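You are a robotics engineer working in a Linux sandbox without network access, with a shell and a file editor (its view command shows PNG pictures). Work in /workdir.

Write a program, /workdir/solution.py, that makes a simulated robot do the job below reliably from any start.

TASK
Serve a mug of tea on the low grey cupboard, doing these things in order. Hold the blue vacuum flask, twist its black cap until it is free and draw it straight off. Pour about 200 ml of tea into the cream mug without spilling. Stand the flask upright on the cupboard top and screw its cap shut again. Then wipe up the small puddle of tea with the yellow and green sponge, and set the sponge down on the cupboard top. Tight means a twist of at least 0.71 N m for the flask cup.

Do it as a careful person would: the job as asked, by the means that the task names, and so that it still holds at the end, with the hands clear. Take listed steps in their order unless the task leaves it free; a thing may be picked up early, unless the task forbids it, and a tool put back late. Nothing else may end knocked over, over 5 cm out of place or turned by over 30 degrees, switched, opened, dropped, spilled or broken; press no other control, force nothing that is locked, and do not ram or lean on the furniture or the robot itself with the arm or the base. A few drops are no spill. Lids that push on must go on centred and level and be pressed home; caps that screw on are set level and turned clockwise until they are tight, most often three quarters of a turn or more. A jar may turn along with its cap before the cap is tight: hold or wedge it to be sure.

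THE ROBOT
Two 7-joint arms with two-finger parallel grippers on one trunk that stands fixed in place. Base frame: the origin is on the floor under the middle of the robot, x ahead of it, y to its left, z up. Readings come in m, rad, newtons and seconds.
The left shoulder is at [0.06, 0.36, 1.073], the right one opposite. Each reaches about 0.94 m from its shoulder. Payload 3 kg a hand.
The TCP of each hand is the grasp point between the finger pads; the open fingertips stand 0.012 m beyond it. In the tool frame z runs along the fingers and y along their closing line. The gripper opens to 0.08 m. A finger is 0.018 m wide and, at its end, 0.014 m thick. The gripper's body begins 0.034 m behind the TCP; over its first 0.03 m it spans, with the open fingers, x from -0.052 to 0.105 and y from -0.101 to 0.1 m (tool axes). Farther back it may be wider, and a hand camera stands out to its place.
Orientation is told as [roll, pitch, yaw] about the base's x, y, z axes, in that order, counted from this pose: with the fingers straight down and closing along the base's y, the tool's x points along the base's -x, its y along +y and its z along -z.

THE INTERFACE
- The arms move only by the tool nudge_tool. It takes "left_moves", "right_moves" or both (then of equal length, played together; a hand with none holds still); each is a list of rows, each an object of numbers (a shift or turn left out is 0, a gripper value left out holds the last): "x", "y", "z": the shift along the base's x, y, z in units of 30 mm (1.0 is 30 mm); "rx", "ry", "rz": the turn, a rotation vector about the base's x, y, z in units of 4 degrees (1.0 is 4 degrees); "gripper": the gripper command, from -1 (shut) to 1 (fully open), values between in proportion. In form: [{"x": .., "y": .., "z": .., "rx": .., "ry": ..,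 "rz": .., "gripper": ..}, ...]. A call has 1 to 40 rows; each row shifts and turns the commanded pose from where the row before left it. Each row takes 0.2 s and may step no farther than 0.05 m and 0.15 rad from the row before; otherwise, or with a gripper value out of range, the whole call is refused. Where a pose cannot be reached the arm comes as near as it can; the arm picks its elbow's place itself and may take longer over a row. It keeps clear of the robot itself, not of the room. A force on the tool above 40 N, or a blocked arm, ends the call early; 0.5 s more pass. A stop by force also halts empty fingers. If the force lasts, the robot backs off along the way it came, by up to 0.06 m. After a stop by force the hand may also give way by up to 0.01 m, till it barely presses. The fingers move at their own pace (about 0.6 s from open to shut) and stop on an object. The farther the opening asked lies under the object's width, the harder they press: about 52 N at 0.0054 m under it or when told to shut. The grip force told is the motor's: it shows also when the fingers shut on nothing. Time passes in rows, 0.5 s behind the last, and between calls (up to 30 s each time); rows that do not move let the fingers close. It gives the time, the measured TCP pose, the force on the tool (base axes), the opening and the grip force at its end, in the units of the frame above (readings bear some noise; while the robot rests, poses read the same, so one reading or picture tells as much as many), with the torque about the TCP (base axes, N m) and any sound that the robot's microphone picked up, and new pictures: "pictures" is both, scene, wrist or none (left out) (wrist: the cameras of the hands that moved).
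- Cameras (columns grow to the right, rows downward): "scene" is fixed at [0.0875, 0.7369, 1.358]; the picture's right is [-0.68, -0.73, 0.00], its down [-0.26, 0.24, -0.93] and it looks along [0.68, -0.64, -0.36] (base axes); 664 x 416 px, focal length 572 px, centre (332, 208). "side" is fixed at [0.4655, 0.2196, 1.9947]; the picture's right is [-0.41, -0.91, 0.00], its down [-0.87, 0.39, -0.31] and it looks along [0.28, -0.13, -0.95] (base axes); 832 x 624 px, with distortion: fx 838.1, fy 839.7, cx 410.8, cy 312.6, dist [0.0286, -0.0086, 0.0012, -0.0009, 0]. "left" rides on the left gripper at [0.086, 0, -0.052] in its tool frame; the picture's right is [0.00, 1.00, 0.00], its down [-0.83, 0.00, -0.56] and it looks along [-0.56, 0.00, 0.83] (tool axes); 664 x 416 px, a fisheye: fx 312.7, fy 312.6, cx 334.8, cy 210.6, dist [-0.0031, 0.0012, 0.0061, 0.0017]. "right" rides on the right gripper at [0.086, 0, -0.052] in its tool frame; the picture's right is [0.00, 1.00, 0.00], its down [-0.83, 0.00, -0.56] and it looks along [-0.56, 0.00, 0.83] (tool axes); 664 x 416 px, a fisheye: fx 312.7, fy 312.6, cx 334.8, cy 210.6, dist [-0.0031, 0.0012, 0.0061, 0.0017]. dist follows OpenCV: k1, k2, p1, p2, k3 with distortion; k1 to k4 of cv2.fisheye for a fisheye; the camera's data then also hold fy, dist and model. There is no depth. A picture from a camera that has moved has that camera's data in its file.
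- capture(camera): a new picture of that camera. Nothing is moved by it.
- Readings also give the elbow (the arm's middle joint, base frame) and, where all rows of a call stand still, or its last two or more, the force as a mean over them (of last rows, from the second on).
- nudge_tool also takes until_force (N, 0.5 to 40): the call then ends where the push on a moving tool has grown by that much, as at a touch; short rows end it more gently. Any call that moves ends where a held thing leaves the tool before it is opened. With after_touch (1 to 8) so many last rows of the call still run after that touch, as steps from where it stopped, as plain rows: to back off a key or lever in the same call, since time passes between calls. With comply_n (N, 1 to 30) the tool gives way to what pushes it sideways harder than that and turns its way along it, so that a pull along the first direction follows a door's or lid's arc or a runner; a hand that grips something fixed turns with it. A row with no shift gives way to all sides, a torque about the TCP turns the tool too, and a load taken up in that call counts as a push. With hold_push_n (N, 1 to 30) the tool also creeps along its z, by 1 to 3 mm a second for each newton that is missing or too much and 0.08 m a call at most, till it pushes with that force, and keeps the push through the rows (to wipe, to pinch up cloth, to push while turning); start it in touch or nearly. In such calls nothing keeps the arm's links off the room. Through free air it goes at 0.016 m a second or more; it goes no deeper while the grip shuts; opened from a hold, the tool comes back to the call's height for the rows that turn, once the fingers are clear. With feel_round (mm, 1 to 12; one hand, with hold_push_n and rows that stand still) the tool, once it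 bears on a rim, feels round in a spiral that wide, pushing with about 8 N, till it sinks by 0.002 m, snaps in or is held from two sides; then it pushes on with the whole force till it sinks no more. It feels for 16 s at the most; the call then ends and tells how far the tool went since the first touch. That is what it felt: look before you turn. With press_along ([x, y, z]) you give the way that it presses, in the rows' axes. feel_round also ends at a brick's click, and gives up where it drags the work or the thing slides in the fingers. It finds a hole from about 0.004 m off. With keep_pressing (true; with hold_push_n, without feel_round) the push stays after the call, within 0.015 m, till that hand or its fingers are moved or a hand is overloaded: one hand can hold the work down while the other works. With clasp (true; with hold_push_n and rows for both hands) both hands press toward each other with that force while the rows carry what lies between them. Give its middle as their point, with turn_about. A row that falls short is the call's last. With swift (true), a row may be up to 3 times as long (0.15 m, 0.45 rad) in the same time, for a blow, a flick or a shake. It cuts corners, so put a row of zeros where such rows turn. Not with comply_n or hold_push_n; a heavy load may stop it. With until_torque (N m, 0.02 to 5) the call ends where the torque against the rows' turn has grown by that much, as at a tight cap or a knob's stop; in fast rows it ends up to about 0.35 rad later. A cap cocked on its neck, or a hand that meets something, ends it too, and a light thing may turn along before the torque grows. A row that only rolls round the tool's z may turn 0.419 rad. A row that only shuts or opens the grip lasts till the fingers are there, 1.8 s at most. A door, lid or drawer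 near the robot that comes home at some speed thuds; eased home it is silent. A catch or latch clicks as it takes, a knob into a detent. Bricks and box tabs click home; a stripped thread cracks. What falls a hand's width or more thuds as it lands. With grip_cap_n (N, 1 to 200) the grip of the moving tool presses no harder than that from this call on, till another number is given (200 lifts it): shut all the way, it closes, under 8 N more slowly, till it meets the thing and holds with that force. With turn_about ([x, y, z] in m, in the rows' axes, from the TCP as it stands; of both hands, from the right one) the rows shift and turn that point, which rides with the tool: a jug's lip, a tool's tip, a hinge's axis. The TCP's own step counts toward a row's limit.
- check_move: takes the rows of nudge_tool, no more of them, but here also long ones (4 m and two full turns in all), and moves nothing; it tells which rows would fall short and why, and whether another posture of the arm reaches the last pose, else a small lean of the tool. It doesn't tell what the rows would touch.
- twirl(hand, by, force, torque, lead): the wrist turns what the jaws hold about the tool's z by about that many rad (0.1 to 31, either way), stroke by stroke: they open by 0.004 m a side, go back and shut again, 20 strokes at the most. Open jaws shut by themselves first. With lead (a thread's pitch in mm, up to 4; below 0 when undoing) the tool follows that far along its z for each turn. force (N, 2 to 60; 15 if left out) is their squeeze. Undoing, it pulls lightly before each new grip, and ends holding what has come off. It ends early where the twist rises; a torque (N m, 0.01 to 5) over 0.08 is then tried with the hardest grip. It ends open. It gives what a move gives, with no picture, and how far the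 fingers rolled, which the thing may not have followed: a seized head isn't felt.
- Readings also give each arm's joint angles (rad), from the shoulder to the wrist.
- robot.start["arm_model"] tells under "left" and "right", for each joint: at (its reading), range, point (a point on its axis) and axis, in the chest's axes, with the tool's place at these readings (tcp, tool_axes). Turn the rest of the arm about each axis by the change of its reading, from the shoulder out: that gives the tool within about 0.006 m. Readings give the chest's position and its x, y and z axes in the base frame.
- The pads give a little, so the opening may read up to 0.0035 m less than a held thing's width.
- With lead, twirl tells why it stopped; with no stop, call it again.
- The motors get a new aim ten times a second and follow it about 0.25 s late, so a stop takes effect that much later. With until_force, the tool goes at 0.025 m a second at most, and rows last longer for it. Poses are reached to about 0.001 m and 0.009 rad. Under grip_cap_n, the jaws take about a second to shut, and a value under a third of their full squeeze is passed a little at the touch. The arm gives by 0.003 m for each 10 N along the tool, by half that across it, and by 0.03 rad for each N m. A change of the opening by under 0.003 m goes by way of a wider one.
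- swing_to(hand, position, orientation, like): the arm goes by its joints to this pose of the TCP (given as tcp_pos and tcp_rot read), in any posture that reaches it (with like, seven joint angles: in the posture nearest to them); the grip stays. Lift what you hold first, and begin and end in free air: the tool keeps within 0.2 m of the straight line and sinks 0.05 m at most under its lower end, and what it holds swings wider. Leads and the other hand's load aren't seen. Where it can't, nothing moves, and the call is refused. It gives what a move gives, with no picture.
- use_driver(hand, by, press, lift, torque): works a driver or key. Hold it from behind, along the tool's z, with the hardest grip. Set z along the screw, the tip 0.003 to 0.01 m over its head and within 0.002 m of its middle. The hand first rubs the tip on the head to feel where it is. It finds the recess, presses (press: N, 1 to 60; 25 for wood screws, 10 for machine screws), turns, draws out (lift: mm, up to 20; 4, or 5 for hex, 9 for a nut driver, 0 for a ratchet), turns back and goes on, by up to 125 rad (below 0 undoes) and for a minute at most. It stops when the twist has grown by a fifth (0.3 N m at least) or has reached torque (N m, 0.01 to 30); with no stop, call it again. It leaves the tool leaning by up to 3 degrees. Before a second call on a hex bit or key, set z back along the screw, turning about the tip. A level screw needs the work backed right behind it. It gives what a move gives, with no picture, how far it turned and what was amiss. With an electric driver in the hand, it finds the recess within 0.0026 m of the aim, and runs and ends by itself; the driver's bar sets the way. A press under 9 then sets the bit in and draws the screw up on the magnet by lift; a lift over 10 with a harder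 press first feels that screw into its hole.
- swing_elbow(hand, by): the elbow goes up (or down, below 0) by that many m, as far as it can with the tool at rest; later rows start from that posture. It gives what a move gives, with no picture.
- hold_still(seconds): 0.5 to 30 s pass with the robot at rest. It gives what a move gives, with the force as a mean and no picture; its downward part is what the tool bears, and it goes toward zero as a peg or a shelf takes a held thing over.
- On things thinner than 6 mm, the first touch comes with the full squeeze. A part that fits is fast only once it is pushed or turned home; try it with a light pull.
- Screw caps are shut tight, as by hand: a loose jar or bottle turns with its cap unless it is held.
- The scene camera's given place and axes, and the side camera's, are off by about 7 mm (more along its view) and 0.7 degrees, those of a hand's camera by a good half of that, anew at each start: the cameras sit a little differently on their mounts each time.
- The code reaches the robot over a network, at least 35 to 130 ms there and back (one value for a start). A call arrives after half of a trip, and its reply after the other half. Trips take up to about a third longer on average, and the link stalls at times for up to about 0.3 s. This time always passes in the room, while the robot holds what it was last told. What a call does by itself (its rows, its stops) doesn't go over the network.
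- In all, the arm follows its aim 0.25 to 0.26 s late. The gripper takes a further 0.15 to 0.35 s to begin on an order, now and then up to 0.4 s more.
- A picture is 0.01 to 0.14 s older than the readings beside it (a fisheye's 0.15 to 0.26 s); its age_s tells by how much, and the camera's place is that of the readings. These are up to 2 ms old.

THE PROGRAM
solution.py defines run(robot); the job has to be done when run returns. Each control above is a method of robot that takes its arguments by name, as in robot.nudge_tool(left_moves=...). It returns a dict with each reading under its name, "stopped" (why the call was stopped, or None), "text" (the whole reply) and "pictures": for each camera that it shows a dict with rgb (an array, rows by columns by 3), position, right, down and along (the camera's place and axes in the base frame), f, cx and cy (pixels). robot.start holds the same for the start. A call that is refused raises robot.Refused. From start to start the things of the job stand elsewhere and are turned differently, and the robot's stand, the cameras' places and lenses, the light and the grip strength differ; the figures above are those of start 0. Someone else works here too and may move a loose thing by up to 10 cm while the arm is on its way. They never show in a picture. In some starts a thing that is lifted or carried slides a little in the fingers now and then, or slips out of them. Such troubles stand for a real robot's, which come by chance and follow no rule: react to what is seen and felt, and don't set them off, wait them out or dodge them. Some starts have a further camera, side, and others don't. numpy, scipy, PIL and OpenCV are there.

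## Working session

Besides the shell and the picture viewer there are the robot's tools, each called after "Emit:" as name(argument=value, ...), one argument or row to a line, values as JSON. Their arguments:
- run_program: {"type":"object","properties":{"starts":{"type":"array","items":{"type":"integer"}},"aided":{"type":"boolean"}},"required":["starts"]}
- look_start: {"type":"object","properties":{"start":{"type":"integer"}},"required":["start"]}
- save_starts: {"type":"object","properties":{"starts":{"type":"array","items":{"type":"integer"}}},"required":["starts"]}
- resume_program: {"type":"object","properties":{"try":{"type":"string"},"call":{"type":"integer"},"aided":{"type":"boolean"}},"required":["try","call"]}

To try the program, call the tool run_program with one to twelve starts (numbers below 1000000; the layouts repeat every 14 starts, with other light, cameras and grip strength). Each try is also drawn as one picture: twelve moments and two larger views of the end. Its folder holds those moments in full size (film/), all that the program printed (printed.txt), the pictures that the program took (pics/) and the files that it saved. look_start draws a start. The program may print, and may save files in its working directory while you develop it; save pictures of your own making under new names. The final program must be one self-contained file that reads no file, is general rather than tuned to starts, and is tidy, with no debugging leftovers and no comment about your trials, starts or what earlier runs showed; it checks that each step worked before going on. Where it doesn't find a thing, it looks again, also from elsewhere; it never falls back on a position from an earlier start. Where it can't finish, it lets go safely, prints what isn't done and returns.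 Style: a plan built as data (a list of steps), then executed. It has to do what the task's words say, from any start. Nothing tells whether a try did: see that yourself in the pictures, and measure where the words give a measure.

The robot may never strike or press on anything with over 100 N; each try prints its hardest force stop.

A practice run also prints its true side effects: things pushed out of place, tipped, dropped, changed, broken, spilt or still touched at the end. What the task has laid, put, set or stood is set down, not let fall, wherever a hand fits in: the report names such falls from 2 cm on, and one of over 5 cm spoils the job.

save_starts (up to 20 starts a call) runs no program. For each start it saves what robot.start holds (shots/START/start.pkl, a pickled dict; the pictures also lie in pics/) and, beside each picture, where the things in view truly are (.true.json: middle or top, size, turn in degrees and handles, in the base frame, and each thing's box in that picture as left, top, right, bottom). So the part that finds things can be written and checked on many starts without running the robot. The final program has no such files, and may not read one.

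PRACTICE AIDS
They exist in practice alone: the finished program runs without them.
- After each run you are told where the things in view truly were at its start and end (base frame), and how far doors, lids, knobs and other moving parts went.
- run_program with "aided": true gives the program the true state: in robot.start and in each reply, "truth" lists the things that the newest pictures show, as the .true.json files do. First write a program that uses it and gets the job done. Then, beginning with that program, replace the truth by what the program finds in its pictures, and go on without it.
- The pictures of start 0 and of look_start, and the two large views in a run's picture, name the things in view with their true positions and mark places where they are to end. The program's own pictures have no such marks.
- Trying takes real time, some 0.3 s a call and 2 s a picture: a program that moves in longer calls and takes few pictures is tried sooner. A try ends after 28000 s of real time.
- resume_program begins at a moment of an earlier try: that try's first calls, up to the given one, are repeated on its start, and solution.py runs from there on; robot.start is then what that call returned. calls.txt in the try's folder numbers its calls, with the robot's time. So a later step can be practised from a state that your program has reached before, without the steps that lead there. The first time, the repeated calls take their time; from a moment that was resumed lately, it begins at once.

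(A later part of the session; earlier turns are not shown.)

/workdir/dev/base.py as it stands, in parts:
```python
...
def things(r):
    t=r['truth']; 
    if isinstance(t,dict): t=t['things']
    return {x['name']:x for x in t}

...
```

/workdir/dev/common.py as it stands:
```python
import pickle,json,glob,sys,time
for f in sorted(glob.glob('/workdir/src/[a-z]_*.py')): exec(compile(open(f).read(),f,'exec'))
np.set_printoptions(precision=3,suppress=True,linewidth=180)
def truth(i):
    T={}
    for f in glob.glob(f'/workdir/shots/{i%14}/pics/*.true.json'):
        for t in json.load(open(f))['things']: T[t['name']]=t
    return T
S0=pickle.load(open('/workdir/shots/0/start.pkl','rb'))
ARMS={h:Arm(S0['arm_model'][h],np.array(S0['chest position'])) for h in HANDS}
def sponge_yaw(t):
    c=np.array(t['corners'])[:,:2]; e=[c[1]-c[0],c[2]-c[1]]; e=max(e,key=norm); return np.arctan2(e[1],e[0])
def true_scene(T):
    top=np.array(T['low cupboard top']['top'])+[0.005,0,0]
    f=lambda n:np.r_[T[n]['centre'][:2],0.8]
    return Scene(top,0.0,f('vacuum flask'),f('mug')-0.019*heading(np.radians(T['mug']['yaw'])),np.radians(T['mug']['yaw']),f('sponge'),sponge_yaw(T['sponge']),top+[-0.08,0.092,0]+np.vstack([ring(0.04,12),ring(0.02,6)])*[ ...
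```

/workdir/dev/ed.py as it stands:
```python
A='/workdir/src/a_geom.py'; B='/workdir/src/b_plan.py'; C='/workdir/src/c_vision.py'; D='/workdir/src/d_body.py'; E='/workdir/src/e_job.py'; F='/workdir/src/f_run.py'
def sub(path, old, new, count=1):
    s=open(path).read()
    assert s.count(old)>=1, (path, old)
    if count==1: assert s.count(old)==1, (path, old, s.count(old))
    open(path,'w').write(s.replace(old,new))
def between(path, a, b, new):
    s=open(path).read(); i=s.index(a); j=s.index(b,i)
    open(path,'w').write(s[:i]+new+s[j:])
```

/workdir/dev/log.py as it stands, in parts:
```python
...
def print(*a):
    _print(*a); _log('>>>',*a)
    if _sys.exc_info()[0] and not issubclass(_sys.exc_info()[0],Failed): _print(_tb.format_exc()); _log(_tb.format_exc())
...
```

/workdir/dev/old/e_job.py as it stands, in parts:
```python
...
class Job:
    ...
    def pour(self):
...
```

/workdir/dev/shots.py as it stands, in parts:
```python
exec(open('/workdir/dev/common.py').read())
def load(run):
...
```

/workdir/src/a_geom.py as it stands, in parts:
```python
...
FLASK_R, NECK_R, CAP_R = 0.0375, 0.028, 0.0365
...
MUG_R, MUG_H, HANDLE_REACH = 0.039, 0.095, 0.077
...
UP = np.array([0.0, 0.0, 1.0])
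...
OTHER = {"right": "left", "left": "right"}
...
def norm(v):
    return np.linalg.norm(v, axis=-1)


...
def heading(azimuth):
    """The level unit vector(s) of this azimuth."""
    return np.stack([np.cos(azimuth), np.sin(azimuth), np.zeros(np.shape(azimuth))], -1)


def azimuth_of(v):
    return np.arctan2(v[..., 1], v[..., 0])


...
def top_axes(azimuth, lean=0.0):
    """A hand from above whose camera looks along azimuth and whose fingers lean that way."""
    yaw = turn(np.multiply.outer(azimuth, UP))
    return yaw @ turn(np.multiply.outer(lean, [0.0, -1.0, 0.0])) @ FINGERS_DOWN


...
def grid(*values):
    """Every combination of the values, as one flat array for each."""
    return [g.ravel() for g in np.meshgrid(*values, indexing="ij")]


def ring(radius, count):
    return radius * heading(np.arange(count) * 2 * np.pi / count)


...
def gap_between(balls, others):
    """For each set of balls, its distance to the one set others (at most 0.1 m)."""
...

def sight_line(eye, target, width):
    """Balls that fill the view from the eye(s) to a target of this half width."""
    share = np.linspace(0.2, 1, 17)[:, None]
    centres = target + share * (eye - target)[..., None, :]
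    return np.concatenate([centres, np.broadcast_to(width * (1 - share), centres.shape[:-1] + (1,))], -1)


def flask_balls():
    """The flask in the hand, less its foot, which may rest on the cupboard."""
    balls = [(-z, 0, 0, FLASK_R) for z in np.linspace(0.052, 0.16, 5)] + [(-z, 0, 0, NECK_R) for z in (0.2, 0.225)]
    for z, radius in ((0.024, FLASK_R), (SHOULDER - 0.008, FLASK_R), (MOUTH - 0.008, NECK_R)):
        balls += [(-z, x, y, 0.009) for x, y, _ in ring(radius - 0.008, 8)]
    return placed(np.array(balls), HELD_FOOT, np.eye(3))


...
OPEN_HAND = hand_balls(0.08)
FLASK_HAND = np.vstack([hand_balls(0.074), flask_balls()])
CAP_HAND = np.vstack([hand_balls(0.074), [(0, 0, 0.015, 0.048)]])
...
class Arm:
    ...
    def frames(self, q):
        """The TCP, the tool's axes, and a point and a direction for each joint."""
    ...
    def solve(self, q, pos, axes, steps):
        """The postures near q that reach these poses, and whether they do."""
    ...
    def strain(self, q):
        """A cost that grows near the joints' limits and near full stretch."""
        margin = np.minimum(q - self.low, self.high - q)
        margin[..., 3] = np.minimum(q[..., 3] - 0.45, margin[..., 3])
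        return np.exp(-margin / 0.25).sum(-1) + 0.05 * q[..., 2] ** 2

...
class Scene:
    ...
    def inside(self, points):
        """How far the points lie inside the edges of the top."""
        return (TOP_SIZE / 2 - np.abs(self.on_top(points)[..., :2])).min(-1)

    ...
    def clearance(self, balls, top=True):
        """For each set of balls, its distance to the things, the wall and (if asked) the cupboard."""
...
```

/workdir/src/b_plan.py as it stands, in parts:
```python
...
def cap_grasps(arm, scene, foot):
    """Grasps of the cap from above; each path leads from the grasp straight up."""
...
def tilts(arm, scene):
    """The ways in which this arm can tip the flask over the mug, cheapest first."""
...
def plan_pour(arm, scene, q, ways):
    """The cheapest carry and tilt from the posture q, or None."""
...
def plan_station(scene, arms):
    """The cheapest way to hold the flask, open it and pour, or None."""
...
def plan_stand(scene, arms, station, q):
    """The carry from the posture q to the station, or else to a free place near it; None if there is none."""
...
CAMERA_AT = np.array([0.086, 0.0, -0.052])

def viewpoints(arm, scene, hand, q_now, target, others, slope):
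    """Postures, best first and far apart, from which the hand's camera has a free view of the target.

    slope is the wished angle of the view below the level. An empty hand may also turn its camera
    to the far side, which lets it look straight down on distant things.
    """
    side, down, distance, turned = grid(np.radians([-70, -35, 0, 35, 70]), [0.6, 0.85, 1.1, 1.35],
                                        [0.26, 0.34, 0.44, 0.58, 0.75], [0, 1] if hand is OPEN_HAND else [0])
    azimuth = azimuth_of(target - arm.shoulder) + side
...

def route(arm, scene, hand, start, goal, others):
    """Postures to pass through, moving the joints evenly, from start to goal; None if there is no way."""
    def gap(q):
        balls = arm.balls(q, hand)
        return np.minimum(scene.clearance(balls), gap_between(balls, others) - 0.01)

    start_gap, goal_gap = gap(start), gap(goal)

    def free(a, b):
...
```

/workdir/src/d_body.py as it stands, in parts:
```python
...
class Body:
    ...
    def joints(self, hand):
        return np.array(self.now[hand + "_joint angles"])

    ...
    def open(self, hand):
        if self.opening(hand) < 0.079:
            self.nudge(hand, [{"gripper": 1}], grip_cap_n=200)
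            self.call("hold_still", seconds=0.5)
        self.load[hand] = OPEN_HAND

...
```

View /workdir/z.png

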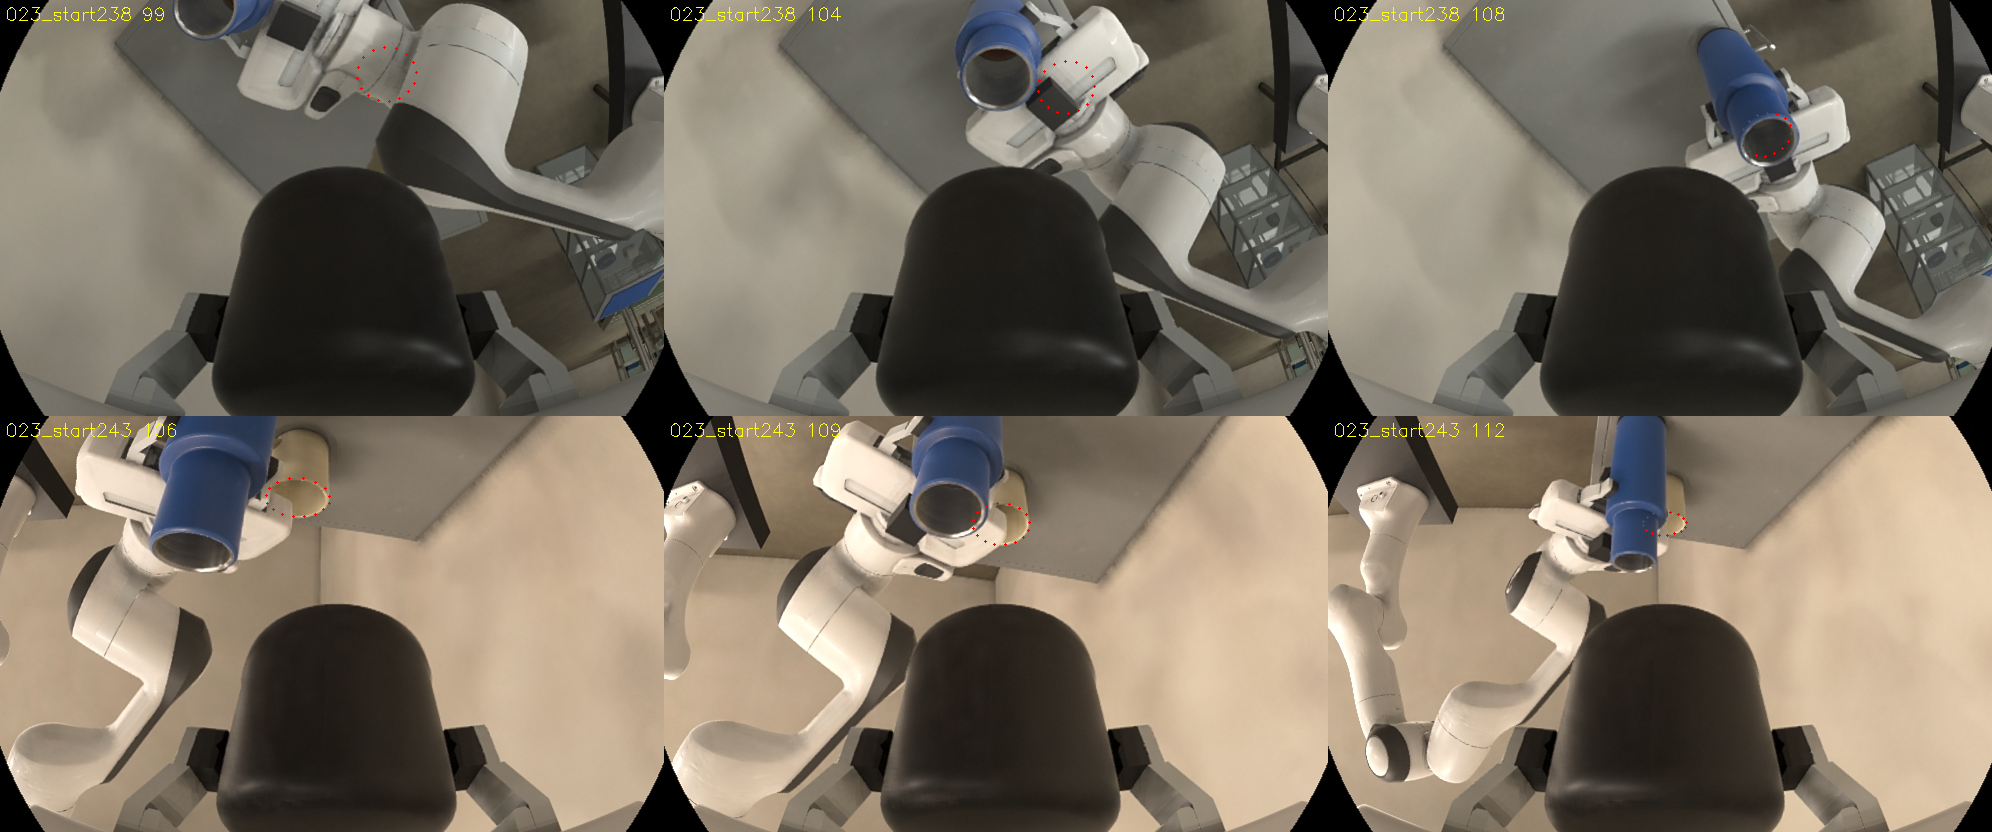

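```bash
cd /workdir/dev; grep -n "sight_line\|viewpoints(" ../src/*.py; python - <<'EOF'
from ed import *
between(A,'def sight_line(','def flask_balls(','''def hidden_share(eye, target, balls):
    """For the eye(s), how much of a mug-sized thing at the target the balls hide."""
    points = target + np.vstack([ring(MUG_R, 8) + z * UP for z in (-0.04, 0.04)])
    rays, centres = points - eye[..., None, :], balls[:, :3] - eye[..., None, :]
    along = np.clip(rays @ np.swapaxes(centres, -1, -2) / norm(rays)[..., None] ** 2, 0, 1)
    miss = norm(centres[..., None, :, :] - along[..., None] * rays[..., None, :])
    return (miss < balls[:, 3]).any(-1).mean(-1)


''')
between(B,'def viewpoints(','def route(','''def viewpoints(arm, scene, hand, q_now, target, slope, avoid, blockers):
    """Postures, best first and far apart, from which the hand's camera has a free view of the target.

    slope is the wished angle of the view below the level. The arm keeps clear of the balls avoid
    and looks past each set of balls in blockers. An empty hand may also turn its camera to the
    far side, which lets it look straight down on distant things.
    """
    side, down, distance, turned = grid(np.radians([-70, -35, 0, 35, 70]), [0.35, 0.6, 0.85, 1.1, 1.35],
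                                        [0.26, 0.34, 0.44, 0.58, 0.75], [0, 1] if hand is OPEN_HAND else [0])
    azimuth = azimuth_of(target - arm.shoulder) + side
    eye = target - distance[:, None] * (np.cos(down)[:, None] * heading(azimuth) - np.outer(np.sin(down), UP))
    axes = top_axes(azimuth + np.pi * turned, np.where(turned, down - np.pi / 2 - 0.55, np.pi / 2 - down - 0.26))
    seeds = np.tile([0.0, 0.1, 0.0, 1.7, 0.0, 1.2, 0.0], (len(eye), 1))
    seeds[:, 6] = 2.2 * turned * np.sign(side)
    q, good = arm.solve(seeds, eye - axes @ CAMERA_AT, axes, 25)
    balls = arm.balls(q, hand)
    good &= (scene.clearance(balls) > 0.04) & (gap_between(balls, avoid) > 0.05)
    good &= arm.frames(q)[2][:, 3, 2] > arm.shoulder[2]
    if scene.flask is not None and norm((target - scene.flask)[:2]) > FLASK_R:
        flask = [(*(scene.flask + z * UP), FLASK_R + 0.01) for z in np.linspace(0.03, 0.24, 7)]
        blockers = [np.vstack([blockers[0], flask]), *blockers[1:]]
    cost = 5 * distance + 2.5 * np.abs(down - slope) + arm.strain(q) + 0.1 * np.abs(q - q_now).sum(1)
    cost += 10 * sum(hidden_share(eye, target, blocker) for blocker in blockers)
    if hand is not OPEN_HAND:
        cost += np.clip(25 * (0.08 - scene.inside(arm.frames(q)[0])), 0, 2)  # keep the load over the top
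    chosen = []
    for i in np.argsort(cost):
        if good[i] and all(norm(eye[i] - eye[k]) > 0.14 for k in chosen):
            chosen.append(i)
    return q[chosen]


''')
EOF
cat > p8.py <<'EOF'
exec(open('common.py').read())
rng=np.random.default_rng(int(sys.argv[1]))
for i in map(int,sys.argv[3:]):
  for k in range(int(sys.argv[2])):
    tr=true_scene(truth(i)); n=lambda s:np.r_[rng.normal(size=2)*s,0]
    tr=replace(tr,top=tr.top+n(.004),mug=tr.mug+n(.002),flask=tr.flask+n(.002))
    st=plan_station(tr,ARMS); arm=ARMS[st.holder]; cap=ARMS[OTHER[st.holder]]
    q=st.grasp.joints[0]
    p=plan_stand(tr,ARMS,st,q)
    if norm(tr.flask-st.spot)>0.016: q=p.joints[-1]
    tr=replace(tr,flask=st.spot); pour=plan_pour(arm,tr,q,tilts(arm,tr)[:10])
    sw=arm.balls(np.vstack([pour.carry.joints[::2],pour.tilt.joints[::2]]),FLASK_HAND).reshape(-1,4)
    moments=arm.balls(np.array([q,pour.carry.joints[9],pour.carry.joints[-4],pour.tilt.joints[6]]),FLASK_HAND)
    q0=cap_grasps(cap,tr,st.spot)[0].joints[-1]; T=tr.mug+0.055*UP; out=''
    t=time.process_time()
    for name,bl in (('all',moments),('first',moments[:1]),('last',moments[3:])):
        V=viewpoints(cap,tr if name!='last' else replace(tr,flask=None),CAP_HAND,q0,T,0.85,sw,list(bl))
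        pos,ax=cap.frames(V[0])[:2]; eye=pos+ax@CAMERA_AT
        out+=f" | {name} d{norm(eye-T):.2f} s{np.arcsin((eye-T)[2]/norm(eye-T)):.2f} in{tr.inside(pos):.2f} "+' '.join(f'{hidden_share(eye,T,m):.1f}' for m in moments)
    print(i,st.holder[0],st.spot[:2].round(2),out,f'{time.process_time()-t:.1f}s',flush=True)
EOF
(python p8.py 2 2 0 1 2 3 4 5 6 > o1.txt 2>&1) & python p8.py 2 2 7 8 9 10 11 12 13 > o2.txt 2>&1; wait; cat o1.txt o2.txt
```

```text
../src/a_geom.py:140:def sight_line(eye, target, width):
../src/b_plan.py:345:def viewpoints(arm, scene, hand, q_now, target, others, slope):
../src/b_plan.py:366:            + np.clip(-100 * gap_between(sight_line(eye, target, 0.06), blockers), 0, 4))
../src/e_job.py:42:    def take_viewpoints(self, hands, target, slope, avoid=NOTHING):
../src/e_job.py:49:            for q in viewpoints(self.arms[hand], self.scene, body.load[hand], body.joints(hand), target,
../src/e_job.py:55:        return (self.body.look(hand) for hand in self.take_viewpoints(hands, target, slope))
../src/e_job.py:60:        if not next(self.take_viewpoints([self.capper], target, 0.85, swept), None):
../src/e_job.py:92:        in_sight = gap_between(sight_line(view.eye, new + height * UP, 0.01), self.body.balls(self.holder)) > 0
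0 l [ 0.7  -0.25]  | all d0.44 s0.35 in-0.12 0.2 0.9 0.0 0.0 | first d0.44 s0.35 in-0.12 0.2 0.9 0.0 0.0 | last d0.44 s1.10 in0.05 0.9 0.6 0.0 0.0 0.4s
0 l [ 0.7  -0.25]  | all d0.44 s0.35 in-0.11 0.2 0.9 0.0 0.0 | first d0.44 s0.35 in-0.11 0.2 0.9 0.0 0.0 | last d0.44 s1.10 in0.06 1.0 0.6 0.0 0.0 0.4s
1 r [ 0.65 -0.1 ]  | all d0.44 s0.60 in0.17 0.0 0.0 0.0 0.0 | first d0.44 s0.60 in0.17 0.0 0.0 0.0 0.0 | last d0.44 s0.60 in0.17 0.0 0.0 0.0 0.0 0.6s
1 r [ 0.65 -0.1 ]  | all d0.44 s0.60 in0.17 0.0 0.0 0.0 0.0 | first d0.44 s0.60 in0.17 0.0 0.0 0.0 0.0 | last d0.44 s0.60 in0.17 0.0 0.0 0.0 0.0 0.5s
2 r [ 0.65 -0.1 ]  | all d0.34 s0.60 in0.15 0.0 0.0 0.0 0.0 | first d0.34 s0.60 in0.15 0.0 0.0 0.0 0.0 | last d0.34 s0.60 in0.15 0.0 0.0 0.0 0.0 0.4s
2 r [ 0.65 -0.1 ]  | all d0.34 s0.60 in0.16 0.0 0.0 0.0 0.0 | first d0.34 s0.60 in0.16 0.0 0.0 0.0 0.0 | last d0.34 s0.60 in0.16 0.0 0.0 0.0 0.0 0.5s
3 r [ 0.65 -0.1 ]  | all d0.44 s0.35 in0.20 0.0 0.0 0.2 0.0 | first d0.58 s0.85 in0.10 0.0 0.0 1.0 1.0 | last d0.44 s0.35 in0.20 0.0 0.0 0.2 0.0 0.4s
3 r [ 0.65 -0.05]  | all d0.44 s0.35 in0.20 0.0 0.0 0.2 0.0 | first d0.58 s0.85 in0.10 0.0 0.0 1.0 1.0 | last d0.44 s0.35 in0.20 0.0 0.0 0.2 0.0 0.4s
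4 r [ 0.69 -0.05]  | all d0.44 s0.60 in0.19 0.0 0.0 0.2 0.1 | first d0.44 s0.60 in0.19 0.0 0.0 0.2 0.1 | last d0.44 s0.60 in0.19 0.0 0.0 0.2 0.1 0.4s
4 r [0.7 0. ]  | all d0.44 s0.60 in0.18 0.0 0.0 0.2 0.1 | first d0.44 s0.60 in0.18 0.0 0.0 0.2 0.1 | last d0.44 s0.60 in0.18 0.0 0.0 0.2 0.1 0.4s
5 r [0.65 0.27]  | all d0.58 s0.85 in0.05 0.1 0.0 0.0 0.0 | first d0.58 s0.85 in0.05 0.1 0.0 0.0 0.0 | last d0.58 s0.85 in0.05 0.1 0.0 0.0 0.0 0.4s
5 r [0.64 0.27]  | all d0.58 s0.85 in0.06 0.1 0.0 0.0 0.0 | first d0.58 s0.85 in0.06 0.1 0.0 0.0 0.0 | last d0.58 s0.85 in0.06 0.1 0.0 0.0 0.0 0.4s
6 l [ 0.63 -0.12]  | all d0.34 s0.85 in0.10 0.0 0.0 0.0 0.0 | first d0.34 s0.85 in0.10 0.0 0.0 0.0 0.0 | last d0.34 s0.85 in0.10 0.0 0.0 0.0 0.0 0.6s
6 l [ 0.63 -0.13]  | all d0.34 s0.85 in0.10 0.0 0.0 0.0 0.0 | first d0.34 s0.85 in0.10 0.0 0.0 0.0 0.0 | last d0.34 s0.85 in0.10 0.0 0.0 0.0 0.0 0.5s
7 r [ 0.64 -0.07]  | all d0.44 s0.35 in0.09 0.0 0.0 0.0 0.0 | first d0.44 s0.35 in0.09 0.0 0.0 0.0 0.0 | last d0.44 s0.85 in0.13 0.2 0.0 0.0 0.0 0.4s
7 r [ 0.64 -0.08]  | all d0.44 s0.85 in0.13 0.1 0.0 0.0 0.0 | first d0.44 s0.85 in0.13 0.1 0.0 0.0 0.0 | last d0.44 s0.85 in0.13 0.1 0.0 0.0 0.0 0.4s
8 l [ 0.75 -0.08]  | all d0.34 s0.85 in0.02 0.0 0.0 0.0 0.0 | first d0.34 s0.85 in0.02 0.0 0.0 0.0 0.0 | last d0.34 s0.85 in0.02 0.0 0.0 0.0 0.0 0.6s
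8 l [ 0.75 -0.08]  | all d0.34 s0.85 in0.02 0.0 0.0 0.0 0.0 | first d0.34 s0.85 in0.02 0.0 0.0 0.0 0.0 | last d0.34 s0.85 in0.02 0.0 0.0 0.0 0.0 0.4s
9 l [0.72 0.  ]  | all d0.44 s1.10 in0.06 0.0 0.0 0.0 0.0 | first d0.44 s1.10 in0.06 0.0 0.0 0.0 0.0 | last d0.44 s1.10 in0.06 0.0 0.0 0.0 0.0 0.4s
9 l [0.7 0. ]  | all d0.44 s1.10 in0.07 0.0 0.0 0.0 0.0 | first d0.44 s1.10 in0.07 0.0 0.0 0.0 0.0 | last d0.44 s1.10 in0.07 0.0 0.0 0.0 0.0 0.4s
10 r [ 0.66 -0.  ]  | all d0.44 s0.85 in0.17 0.0 0.1 0.0 0.0 | first d0.44 s0.85 in0.17 0.0 0.1 0.0 0.0 | last d0.44 s0.85 in0.17 0.0 0.1 0.0 0.0 0.4s
10 r [ 0.66 -0.  ]  | all d0.44 s0.85 in0.17 0.0 0.1 0.0 0.0 | first d0.44 s0.85 in0.17 0.0 0.1 0.0 0.0 | last d0.44 s0.85 in0.17 0.0 0.1 0.0 0.0 0.4s
11 l [ 0.73 -0.11]  | all d0.34 s0.60 in-0.07 0.0 0.0 0.0 0.0 | first d0.44 s1.10 in0.09 0.0 0.0 0.9 0.9 | last d0.34 s0.60 in-0.07 0.0 0.0 0.0 0.0 0.4s
11 l [ 0.73 -0.12]  | all d0.34 s0.60 in-0.07 0.0 0.0 0.0 0.0 | first d0.44 s1.10 in0.09 0.0 0.0 0.9 0.9 | last d0.34 s0.60 in-0.07 0.0 0.0 0.0 0.0 0.4s
12 r [ 0.65 -0.03]  | all d0.44 s0.85 in0.10 0.0 0.0 0.0 0.0 | first d0.44 s0.85 in0.10 0.0 0.0 0.0 0.0 | last d0.44 s0.85 in0.10 0.0 0.0 0.0 0.0 0.4s
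12 r [ 0.64 -0.03]  | all d0.44 s0.85 in0.11 0.0 0.0 0.0 0.0 | first d0.44 s0.85 in0.11 0.0 0.0 0.0 0.0 | last d0.44 s0.85 in0.11 0.0 0.0 0.0 0.0 0.5s
13 r [ 0.65 -0.1 ]  | all d0.44 s0.35 in0.15 0.0 0.0 0.4 0.0 | first d0.44 s0.60 in0.17 0.0 0.0 0.4 0.1 | last d0.44 s0.35 in0.15 0.0 0.0 0.4 0.0 0.6s
13 r [ 0.65 -0.1 ]  | all d0.44 s0.35 in0.15 0.0 0.0 0.4 0.0 | first d0.44 s0.60 in0.16 0.0 0.0 0.4 0.1 | last d0.44 s0.35 in0.15 0.0 0.0 0.4 0.0 0.5s
```

```bash
cd /workdir; ls; wc -l src/*.py; cat dev/build.sh; cat src/e_job.py
```

```text
__pycache__
dev
m_scene.png
m_side.png
pics
runs
shots
solution.py
src
start0
summ.py
z.png
z2.png
  326 src/a_geom.py
  411 src/b_plan.py
  333 src/c_vision.py
  132 src/d_body.py
  530 src/e_job.py
   77 src/f_run.py
 1809 total
#!/bin/sh
cd /workdir; cat src/[a-f]_*.py "$@" > solution.py && python -m py_compile solution.py && wc -l solution.py


# ---------------------------------------------------------------- the job

TEA_ML, NEWTON_PER_ML, ML_PER_DEGREE = 200, 0.00981, 45
THREAD_LEAD = 0.004             # m for each turn of the cap
TIGHT = 0.9                     # N m
LOOKOUTS = ((0.6, 0.2, -0.15), (0.68, 0.3, -0.3), (0.5, 0.16, 0.05))  # a hand's x and |y|, and its lean
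NOTHING = np.empty((0, 4))


class Job:
    """The actions and checks of the plan. Each action can be begun again after it has failed."""

    def __init__(self, robot):
        self.body = Body(robot)
        self.arms = self.body.arms
        self.scene = Scene()
        self.lookouts = cycle(LOOKOUTS)
        self.holder, self.capper, self.wiper = "right", "left", "left"
        self.station = self.pour = self.sponge_height = self.sponge_way = None
        self.cap_was_lifted = self.mug_was_moved = False
        self.neck_offset = np.zeros(3)  # where the cap was felt to be, from where the holder has the flask
        self.poured, self.left_over = 0.0, ()

    # ---- moving and looking

    def way(self, hand, goal, **options):
        """A free way to the posture goal; the other arm makes room if it has to."""
        body, other = self.body, OTHER[hand]
        way = body.way(hand, goal, self.scene, **options)
        if way is None and body.load[other] is OPEN_HAND and body.go(other, Arm.HOME, self.scene):
            way = body.way(hand, goal, self.scene, **options)
        if way is None:
            raise Failed(f"there is no free way for the {hand} arm")
        return way

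    def go(self, hand, goal):
        for q in self.way(hand, goal):
            self.body.swing(hand, q)

    def take_viewpoints(self, hands, target, slope, avoid=NOTHING):
        """Put a hand at one good viewpoint after another, clear of the balls avoid; yields that hand."""
        body = self.body
        for hand in sorted(hands, key=lambda hand: norm(target - self.arms[hand].shoulder)):
            if OTHER[hand] in hands:
                self.go(OTHER[hand], Arm.HOME)
            others = np.vstack([body.balls(OTHER[hand]), avoid.reshape(-1, 4)])
            for q in viewpoints(self.arms[hand], self.scene, body.load[hand], body.joints(hand), target,
                                others, slope)[:3]:
                if body.go(hand, q, self.scene):
                    yield hand

    def views(self, hands, target, slope):
        return (self.body.look(hand) for hand in self.take_viewpoints(hands, target, slope))

    def keep_watch(self, target, postures):
        """Put the capper where it sees the target and is out of the way of these postures of the holder."""
        swept = self.arms[self.holder].balls(postures, self.body.load[self.holder])
        if not next(self.take_viewpoints([self.capper], target, 0.85, swept), None):
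            self.go(self.capper, Arm.HOME)

    def survey(self):
        body, views = self.body, []
        x, y, lean = next(self.lookouts)
        for hand, side in zip(HANDS, (-1, 1)):
            body.open(hand)
            body.move(hand, [x, side * y, 1.33], top_axes(0.0, lean), step=0.04)
            views.append(body.look(hand))
        scene, missing = find_scene(views)
        if missing:
            raise Failed(f"the {missing} is not in view")
        self.scene = scene

    def study_mug(self, hands=HANDS):
        for view in self.views(hands, self.scene.mug + MUG_H * UP, 1.35):
            foot, match = find_mug([view], self.scene)
            if match > SURE_MUG:
                self.scene.mug = foot
                self.scene.handle, self.mug_was_moved = find_handle(view, self.scene), False
                return
        raise Failed("the mug is not in view")

    # ---- the flask

    def flask_foot(self):
        pos, axes = self.body.pose(self.holder)
        return pos + PALM_GAP * axes[:, 2] - FLASK_GRIP * UP

    def has_moved(self, view, old, new, height):
        """Whether a thing, found at new, has left old; a find behind the holder or far off is a mistake."""
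        in_sight = gap_between(sight_line(view.eye, new + height * UP, 0.01), self.body.balls(self.holder)) > 0
        return in_sight and 0.018 < norm(new - old) < 0.15

    def watch_flask(self):
        view = self.body.look(self.capper)
        foot, match = find_flask(view, self.scene)
        if match > SURE_FLASK and self.has_moved(view, self.scene.flask, foot, SHOULDER / 2):
            self.scene.flask = foot
            raise Failed("it has been moved")

    def seek_flask(self):
        for view in self.views([self.capper], self.scene.flask + 0.1 * UP, 0.85):
            foot, match = find_flask(view, self.scene)
            if match > SURE_FLASK:
                self.scene.flask = foot
                return
        raise Failed("the flask is not in view")

    def sight_flask(self, rise=0.0):
        """Correct the flask's place from the open holder just before it; tells whether it is there."""
        foot, match = refine_flask(self.body.look(self.holder), self.scene.flask, rise)
        if match > SURE_FLASK_NEAR:
            self.scene = replace(self.scene.raised(foot[2] - self.scene.top[2]), flask=foot)
        return match > SURE_FLASK_NEAR

    def take_flask(self):
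        body = self.body
        if body.load[self.holder] is not OPEN_HAND:
            self.release_flask()
        self.station = plan_station(self.scene, self.arms)
        if not self.station:
            raise Failed("there is no way to hold it and pour")
        self.holder, self.capper = self.station.holder, OTHER[self.station.holder]
        grasp, planned = self.station.grasp, self.scene.flask
        self.go(self.holder, Arm.HOME)
        self.keep_watch(planned + 0.1 * UP, np.linspace(Arm.HOME, grasp.joints[-1], 8))
        for q in self.way(self.holder, grasp.joints[-1], stride=0.4):
            if norm(self.arms[self.holder].frames(q)[0] - grasp.pos[0]) < 0.3:
                self.watch_flask()
            body.swing(self.holder, q)
        if not self.sight_flask(rise=0.03):
            self.seek_flask()
        if norm((self.scene.flask - planned)[:2]) > 0.014:
            raise Failed("it has been moved")
        self.close_on_flask((0.06, 0.035))

    def close_on_flask(self, stand_offs):
        """Look at the flask from each of the stand-offs that there is room for, then take hold of it."""
        body, hand = self.body, self.holder
        azimuth = azimuth_of(body.pose(hand)[1][:, 2])
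        for back in stand_offs:
            pos, axes = holding(self.scene.flask - back * heading(azimuth), azimuth)
            if replace(self.scene, flask=None).clearance(placed(OPEN_HAND, pos, axes)) > 0:
                body.move(hand, pos, axes, step=0.008)
                self.sight_flask()
        pos, axes = holding(self.scene.flask, azimuth)
        ahead = (pos - body.pose(hand)[0]) @ axes[:, 2]
        body.move(hand, [pos - 0.8 * ahead * axes[:, 2], pos], axes, step=0.005)
        body.shut(hand)
        body.load[hand] = FLASK_HAND
        self.scene.flask = self.scene.below(self.flask_foot())

    def flask_is_held(self):
        return 0.069 < self.body.opening(self.holder) < 0.076

    def flask_hangs(self):
        """Whether the hand bears the flask's weight and nothing else pushes on it."""
        force = self.body.force(self.holder)
        return self.flask_is_held() and force[2] < -3.5 and norm(force[:2]) < 2

    def guide_flask(self, pos, axes, start=None, **options):
        """Take the lifted flask through the poses, feeling after each jolt whether it still hangs free."""
        body, hand = self.body, self.holder
        for _ in range(4):
            if not body.follow(hand, pos, axes, start=start, until_force=4, **options):
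                return True
            if not self.flask_hangs():
                break
            now, now_axes = body.pose(hand)
            onward = min(np.argmin(norm(pos - now) + 0.1 * norm(turn_between(axes, now_axes))) + 1, len(pos) - 1)
            pos, axes, start = pos[onward:], axes[onward:], None
        return False

    def carry_flask(self, path):
        body, hand = self.body, self.holder
        if gap_between(body.balls(self.capper), self.arms[hand].balls(path.joints, FLASK_HAND)) < 0.04:
            self.go(self.capper, Arm.HOME)
        if self.scene.flask is not None:
            self.scene.flask = None
            body.shift(hand, 0.006 * UP, step=0.003)
        if not (self.guide_flask(path.pos, path.axes) and self.flask_hangs()):
            if self.flask_can_come_down():
                self.set_flask_down()
            raise Failed("the flask has slipped or met something")

    def flask_can_come_down(self):
        foot = self.flask_foot()
        return self.flask_is_lifted() and self.scene.room(foot) > 0 and self.scene.inside(foot) > 0.025

    def set_flask_down(self):
        """Lower the flask until the top bears it, let it settle and take a fresh hold."""
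        body, hand = self.body, self.holder
        below = self.scene.below(self.flask_foot())
        for count in range(40):
            weight = body.weigh(hand)
            if abs(weight) < 1.5:
                break
            if weight > 3 and count % 4 == 0:
                body.shift(hand, below - 0.012 * UP - self.flask_foot(), step=0.003, until_force=3)
            else:
                body.shift(hand, -np.clip(0.0002 * weight, -0.002, 0.001) * UP)
        else:
            raise Failed("the top does not take the flask's weight")
        self.scene.flask = below
        body.open(hand)
        self.close_on_flask([0.04])

    def stand_flask(self):
        body, hand, station = self.body, self.holder, self.station
        if self.scene.flask is not None and not self.flask_is_held():
            body.open(hand)
            self.close_on_flask((0.06, 0.035))
        swivel = wrap(azimuth_of(body.pose(hand)[1][:, 2]) - station.azimuth)
        if self.scene.flask is None or norm((self.scene.flask - station.spot)[:2]) > 0.016 or abs(swivel) > 0.1:
            path = plan_stand(self.scene, self.arms, station, body.joints(hand))
            if not path:
                raise Failed("there is no way to carry it")
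            self.carry_flask(path[2:-3])
            self.set_flask_down()
        station.spot = self.scene.flask

    def flask_stands(self):
        return self.scene.flask is not None and self.flask_is_held() and self.body.weigh(self.holder) < 2.5

    def release_flask(self):
        body, hand = self.body, self.holder
        body.open(hand)
        azimuth = azimuth_of(body.pose(hand)[1][:, 2])
        body.move(hand, *holding(self.scene.flask - BACK_OFF * heading(azimuth), azimuth), step=0.008)

    # ---- the cap

    def reach_over_flask(self):
        """Bring the capper over the held flask; returns the pose in which it holds the cap on the neck."""
        body, hand = self.body, self.capper
        pos = self.scene.flask + self.neck_offset + CAP_GRIP * UP
        if norm((body.pose(hand)[0] - pos)[:2]) > 0.012 or body.pose(hand)[1][2, 2] > -0.999:
            grasps = cap_grasps(self.arms[hand], self.scene, self.scene.flask)
            if not grasps:
                raise Failed("the cap is out of reach")
            self.go(hand, grasps[0].joints[-1])
        now, axes = body.pose(hand)
        axes = top_axes(azimuth_of(-axes[:, 0]))
        body.move(hand, np.r_[pos[:2], now[2]], axes)
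        return pos, axes

    def grip_cap(self, stroke):
        """Take hold of the cap with room to undo it by this angle, and give way to its push."""
        body, hand = self.body, self.capper
        body.open(hand)
        body.wind_up(hand, stroke)
        body.shut(hand)
        if not self.cap_is_gripped():
            raise Failed("the cap is not between the fingers")
        body.shift(hand, 0.0003 * body.force(hand) * [1, 1, 0])

    def cap_is_gripped(self):
        return 0.069 < self.body.opening(self.capper) < 0.076

    def undo_cap(self, angle, pull=0.0, **options):
        """Turn the cap open by this angle, rising with its thread; if it jams, ease it again."""
        rise = THREAD_LEAD * angle / (2 * np.pi) + pull
        if self.body.shift(self.capper, rise * UP, angle, **options):
            self.body.shift(self.capper, spin=-0.08)

    def open_round_cap(self, rise=0.0):
        """Put the open hand round the cap, which sits so much higher than when it is shut."""
        self.body.open(self.capper)
        pos, axes = self.reach_over_flask()
        self.body.move(self.capper, pos + rise * UP, axes, step=0.005, until_force=4)

    def unscrew_cap(self):
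        if not self.cap_is_gripped():
            self.open_round_cap()
            self.grip_cap(0.0)  # two grips at a right angle centre the hand on the cap
            self.grip_cap(3.0)
            self.neck_offset = self.scene.below(self.body.pose(self.capper)[0]) - self.scene.flask
            self.undo_cap(0.5, swivel=0.035)
            self.undo_cap(2.5, swivel=0.14, until_torque=0.6)
        self.grip_cap(5.0)
        self.undo_cap(5.0, pull=0.0015, swivel=0.14, until_torque=0.6)

    def cap_is_free(self):
        return not self.body.shift(self.capper, 0.008 * UP, step=0.002, until_force=9)

    def retake_cap(self):
        """Take a fresh hold of a cap that has slid in the fingers or fallen back on the neck."""
        if self.cap_is_gripped():
            self.seat_cap()
        self.open_round_cap(THREAD_LEAD)
        self.grip_cap(1.0)
        if not self.cap_is_free():
            self.undo_cap(1.0, swivel=0.035, until_torque=0.5)

    def draw_cap_off(self):
        body, hand = self.body, self.capper
        if self.cap_was_lifted:
            self.retake_cap()
        pos, axes = body.pose(hand)
        body.load[hand], self.cap_was_lifted = CAP_HAND, True
        body.move(hand, np.r_[pos[:2], self.scene.top[2] + CAP_GRIP + CAP_LIFT], axes, step=0.005, until_force=8)

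    def cap_is_held(self):
        body, hand = self.body, self.capper
        return self.cap_is_gripped() and find_cap_slide(body.look(hand), *body.pose(hand)) < 0.012

    def seat_cap(self):
        body, hand = self.body, self.capper
        body.load[hand] = CAP_HAND
        pos, axes = self.reach_over_flask()
        if not self.cap_is_gripped():
            raise Failed("the cap is not in the hand")
        body.follow(hand, pos - 0.004 * UP, axes, step=0.004, until_force=5)
        if not self.cap_is_seated():
            body.nudge(hand, [{}] * 5, hold_push_n=8, feel_round=6)
            body.shift(hand, (pos[2] - 0.004 - body.pose(hand)[0][2]) * UP, step=0.004, until_force=5)

    def cap_is_seated(self):
        return self.body.pose(self.capper)[0][2] - self.scene.top[2] < CAP_GRIP + 0.022

    def screw_cap_shut(self):
        body, hand = self.body, self.capper
        body.open(hand)
        pos, axes = body.pose(hand)
        body.move(hand, np.r_[pos[:2], self.scene.top[2] + CAP_GRIP + THREAD_LEAD], axes, step=0.005, until_force=4)
        body.call("twirl", hand=hand, by=12, force=35, lead=1000 * THREAD_LEAD, torque=TIGHT + 0.05)
        rolled = abs(body.now["fingers rolled"])
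        body.shut(hand)
        if rolled < 4:
            self.grip_cap(4.5)
            self.undo_cap(4.5, swivel=0.1)
            raise Failed("it sits askew on the thread")
        for _ in range(10):
            body.shift(hand, spin=-0.015, swivel=0.01)
            if self.cap_is_tight():
                break

    def cap_is_tight(self):
        return self.body.twist(self.capper) > TIGHT

    def release_cap(self):
        body, hand = self.body, self.capper
        body.open(hand)
        body.shift(hand, (self.scene.top[2] + CAP_GRIP + CAP_LIFT - body.pose(hand)[0][2]) * UP)
        self.go(hand, Arm.HOME)

    # ---- the tea

    def watch_mug(self):
        view = self.body.look(self.capper)
        foot, match = find_mug([view], self.scene)
        if match > SURE_MUG and self.has_moved(view, self.scene.mug, foot, MUG_H / 2):
            self.scene.mug, self.mug_was_moved = foot, True
            raise Failed("the mug has been moved")

    def bring_flask_to_mug(self):
        body, hand, arm = self.body, self.holder, self.arms[self.holder]
        if self.scene.flask is None or not self.flask_is_held():
            self.stand_flask()
        if self.mug_was_moved:
            self.study_mug([self.capper])
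        self.pour = plan_pour(arm, self.scene, body.joints(hand), tilts(arm, self.scene)[:10])
        if not self.pour:
            raise Failed("there is no way to pour")
        carry, tilt = self.pour.carry, self.pour.tilt
        self.keep_watch(self.scene.mug + MUG_H * UP, np.vstack([carry.joints[::2], tilt.joints[::2]]))
        for part in (slice(2, 10), slice(10, -3), slice(-1, None)):
            self.watch_mug()
            self.carry_flask(carry[part])

    def tip_flask(self, start, end, **options):
        pos, axes = self.pour.poses(start, end)
        if not self.guide_flask(pos[1:], axes[1:], (pos[0], axes[0]), **options):
            raise Failed("the flask has slipped or met something")
        if norm(self.body.pose(self.holder)[0] - pos[-1]) > 0.008:
            raise Failed("the flask's lip is not over the mug")
        return end

    def right_flask(self):
        """Tip the flask back, at first slowly, and raise it a little on the way."""
        tilt = np.arccos(np.clip(-self.body.pose(self.holder)[1][2, 0], -1, 1))
        for start, end, swivel in ((tilt, 0.9 * tilt, 0.015), (0.9 * tilt, 0.0, 0.07)):
            pos, axes = self.pour.poses(start, end)
            raised = np.clip(0.1 * (tilt - np.linspace(start, end, len(pos))), 0, 0.012)
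            self.body.move(self.holder, (pos + np.outer(raised, UP))[1:], axes[1:], swivel=swivel)

    def pour_tea(self):
        body, hand = self.body, self.holder
        try:
            tilt = self.tip_flask(0.0, DRY_TILT)
            full = body.weigh(hand, 30) + self.poured * NEWTON_PER_ML
            self.watch_mug()
            while self.poured < TEA_ML - 14 and tilt < TILTS[-1]:
                degrees = np.clip(0.9 * (TEA_ML - self.poured) / ML_PER_DEGREE, 0.25, 2.0)
                tilt = self.tip_flask(tilt, tilt + np.radians(degrees), swivel=0.012)
                poured = (full - body.weigh(hand, 2.5)) / NEWTON_PER_ML
                if poured > 25:
                    self.poured = (full - body.weigh(hand, 12)) / NEWTON_PER_ML
        finally:
            self.right_flask()
        self.poured = (full - body.weigh(hand, 20)) / NEWTON_PER_ML
        print(f"{self.poured:.0f} ml of tea are in the mug")

    def mug_is_filled(self):
        return self.poured > TEA_ML - 25

    # ---- the sponge

    def study_puddle(self):
        self.go(self.holder, Arm.HOME)
        for view in self.views(HANDS, self.scene.puddle.mean(0), 1.2):
            puddle = find_puddle([view], self.scene)
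            if len(puddle) > 0.7 * len(self.scene.puddle):
                self.scene.puddle = puddle
                return
        raise Failed("the puddle is not in view")

    def seek_sponge(self):
        if self.sponge_is_in_hand():
            self.release_sponge()
        for view in self.views(HANDS, self.scene.sponge, 1.1):
            middle, yaw, match = find_sponge([view], self.scene)
            if match > SURE_SPONGE:
                self.scene.sponge, self.scene.sponge_yaw = middle, yaw
                return
        raise Failed("the sponge is not in view")

    def take_sponge(self):
        body, scene = self.body, self.scene
        plan = plan_sponge(scene, self.arms)
        if not plan:
            raise Failed("there is no way to take it and wipe")
        _, hand, grasp = plan
        self.wiper, self.sponge_height = hand, grasp.pos[0, 2]
        self.go(OTHER[hand], Arm.HOME)
        self.go(hand, grasp.joints[-1])
        middle, yaw, _ = find_sponge([body.look(hand)], scene)
        if norm(middle - scene.sponge) > 0.012 or abs(wrap(yaw - scene.sponge_yaw, np.pi)) > 0.15:
            raise Failed("it has been moved")
        body.move(hand, grasp.pos[:0:-1], grasp.axes[0], step=0.008)
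        self.straddle_sponge(grasp)
        body.shut(hand, 12)
        body.load[hand] = SPONGE_HAND

    def straddle_sponge(self, grasp):
        """Lower the open hand round the sponge; where a finger comes down on it, step toward that finger."""
        body, hand, axes = self.body, self.wiper, grasp.axes[0]
        aside = np.zeros(3)
        for _ in range(4):
            stopped = body.follow(hand, grasp.pos[0] + aside, axes, step=0.004, until_force=3)
            if not stopped and body.force(hand, 1.0)[2] < 1.2:
                return
            lever = np.cross(UP, body.now[hand + "_torque"])
            above = grasp.pos[1] + aside
            aside = aside + 0.004 * np.sign(lever @ axes[:, 1]) * axes[:, 1]
            body.move(hand, [above, grasp.pos[1] + aside], axes)
        raise Failed("the fingers do not get round it")

    def sponge_is_in_hand(self):
        return self.body.load[self.wiper] is SPONGE_HAND

    def sponge_is_held(self):
        return 0.02 < self.body.opening(self.wiper) < 0.066

    def wipe(self):
        body, hand = self.body, self.wiper
        plan = plan_wipe(self.arms[hand], self.scene, body.joints(hand), *body.pose(hand))
        if not plan:
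            raise Failed("there is no way to the puddle")
        carry, strokes = plan
        self.sponge_way = carry
        body.move(hand, carry.pos[:-2], carry.axes[:-2])
        body.follow(hand, carry.pos[-1] - 0.008 * UP, carry.axes[-1], step=0.005, until_force=2.5)
        if not self.sponge_is_held():
            raise Failed("the sponge has left the hand")
        for lane in (strokes[:3], strokes[2:6], strokes[5:]):
            stopped = body.follow(hand, lane.pos, lane.axes, step=0.012, start=(lane.pos[0], lane.axes[0]),
                                  hold_push_n=4, press_along=[0, 0, -1], until_force=12)
            pos, axes = body.pose(hand)
            if stopped or pos[2] - tip_drop(axes) < self.scene.top[2] + 0.003:
                break
        body.shift(hand, 0.018 * UP)

    def lay_sponge_down(self):
        way = plan_rest(self.arms[self.wiper], self.scene, self.sponge_way)
        self.body.follow(self.wiper, way.pos, way.axes)
        self.release_sponge()

    def release_sponge(self):
        """Lower the sponge until it bears on the top, open the hand and draw it back."""
        body, hand = self.body, self.wiper
        if self.sponge_is_held():
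            body.shift(hand, (self.sponge_height - 0.006 - body.pose(hand)[0][2]) * UP, step=0.004, until_force=3)
        body.open(hand)
        pos, axes = body.pose(hand)
        self.scene.sponge = self.scene.below(pos)
        body.follow(hand, pos + sponge_exit(axes)[1:], axes)

    def look_at_top(self):
        view = next(self.views(HANDS, self.scene.puddle.mean(0), 1.2), None)
        if not view:
            raise Failed("there is no place to look from")
        self.left_over = find_puddle([view], self.scene)
        if not self.top_is_dry():
            self.scene.puddle = self.left_over

    def top_is_dry(self):
        return len(self.left_over) < 10

    def clear_hands(self):
        for hand in HANDS:
            if self.body.load[hand] is OPEN_HAND:
                self.go(hand, Arm.HOME)

    # ---- giving up

    def flask_is_lifted(self):
        return self.body.load[self.holder] is FLASK_HAND and self.scene.flask is None

    def flask_can_be_left(self):
        return self.body.load[self.holder] is FLASK_HAND and self.scene.flask is not None

    def cap_can_go_back(self):
        return self.body.load[self.capper] is CAP_HAND and self.cap_is_gripped() and self.scene.flask is not None

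    def cap_can_be_left(self):
        if self.scene.flask is None or norm((self.body.pose(self.capper)[0] - self.scene.flask)[:2]) > 0.02:
            return False
        return self.cap_is_seated() or not self.cap_is_gripped()
```

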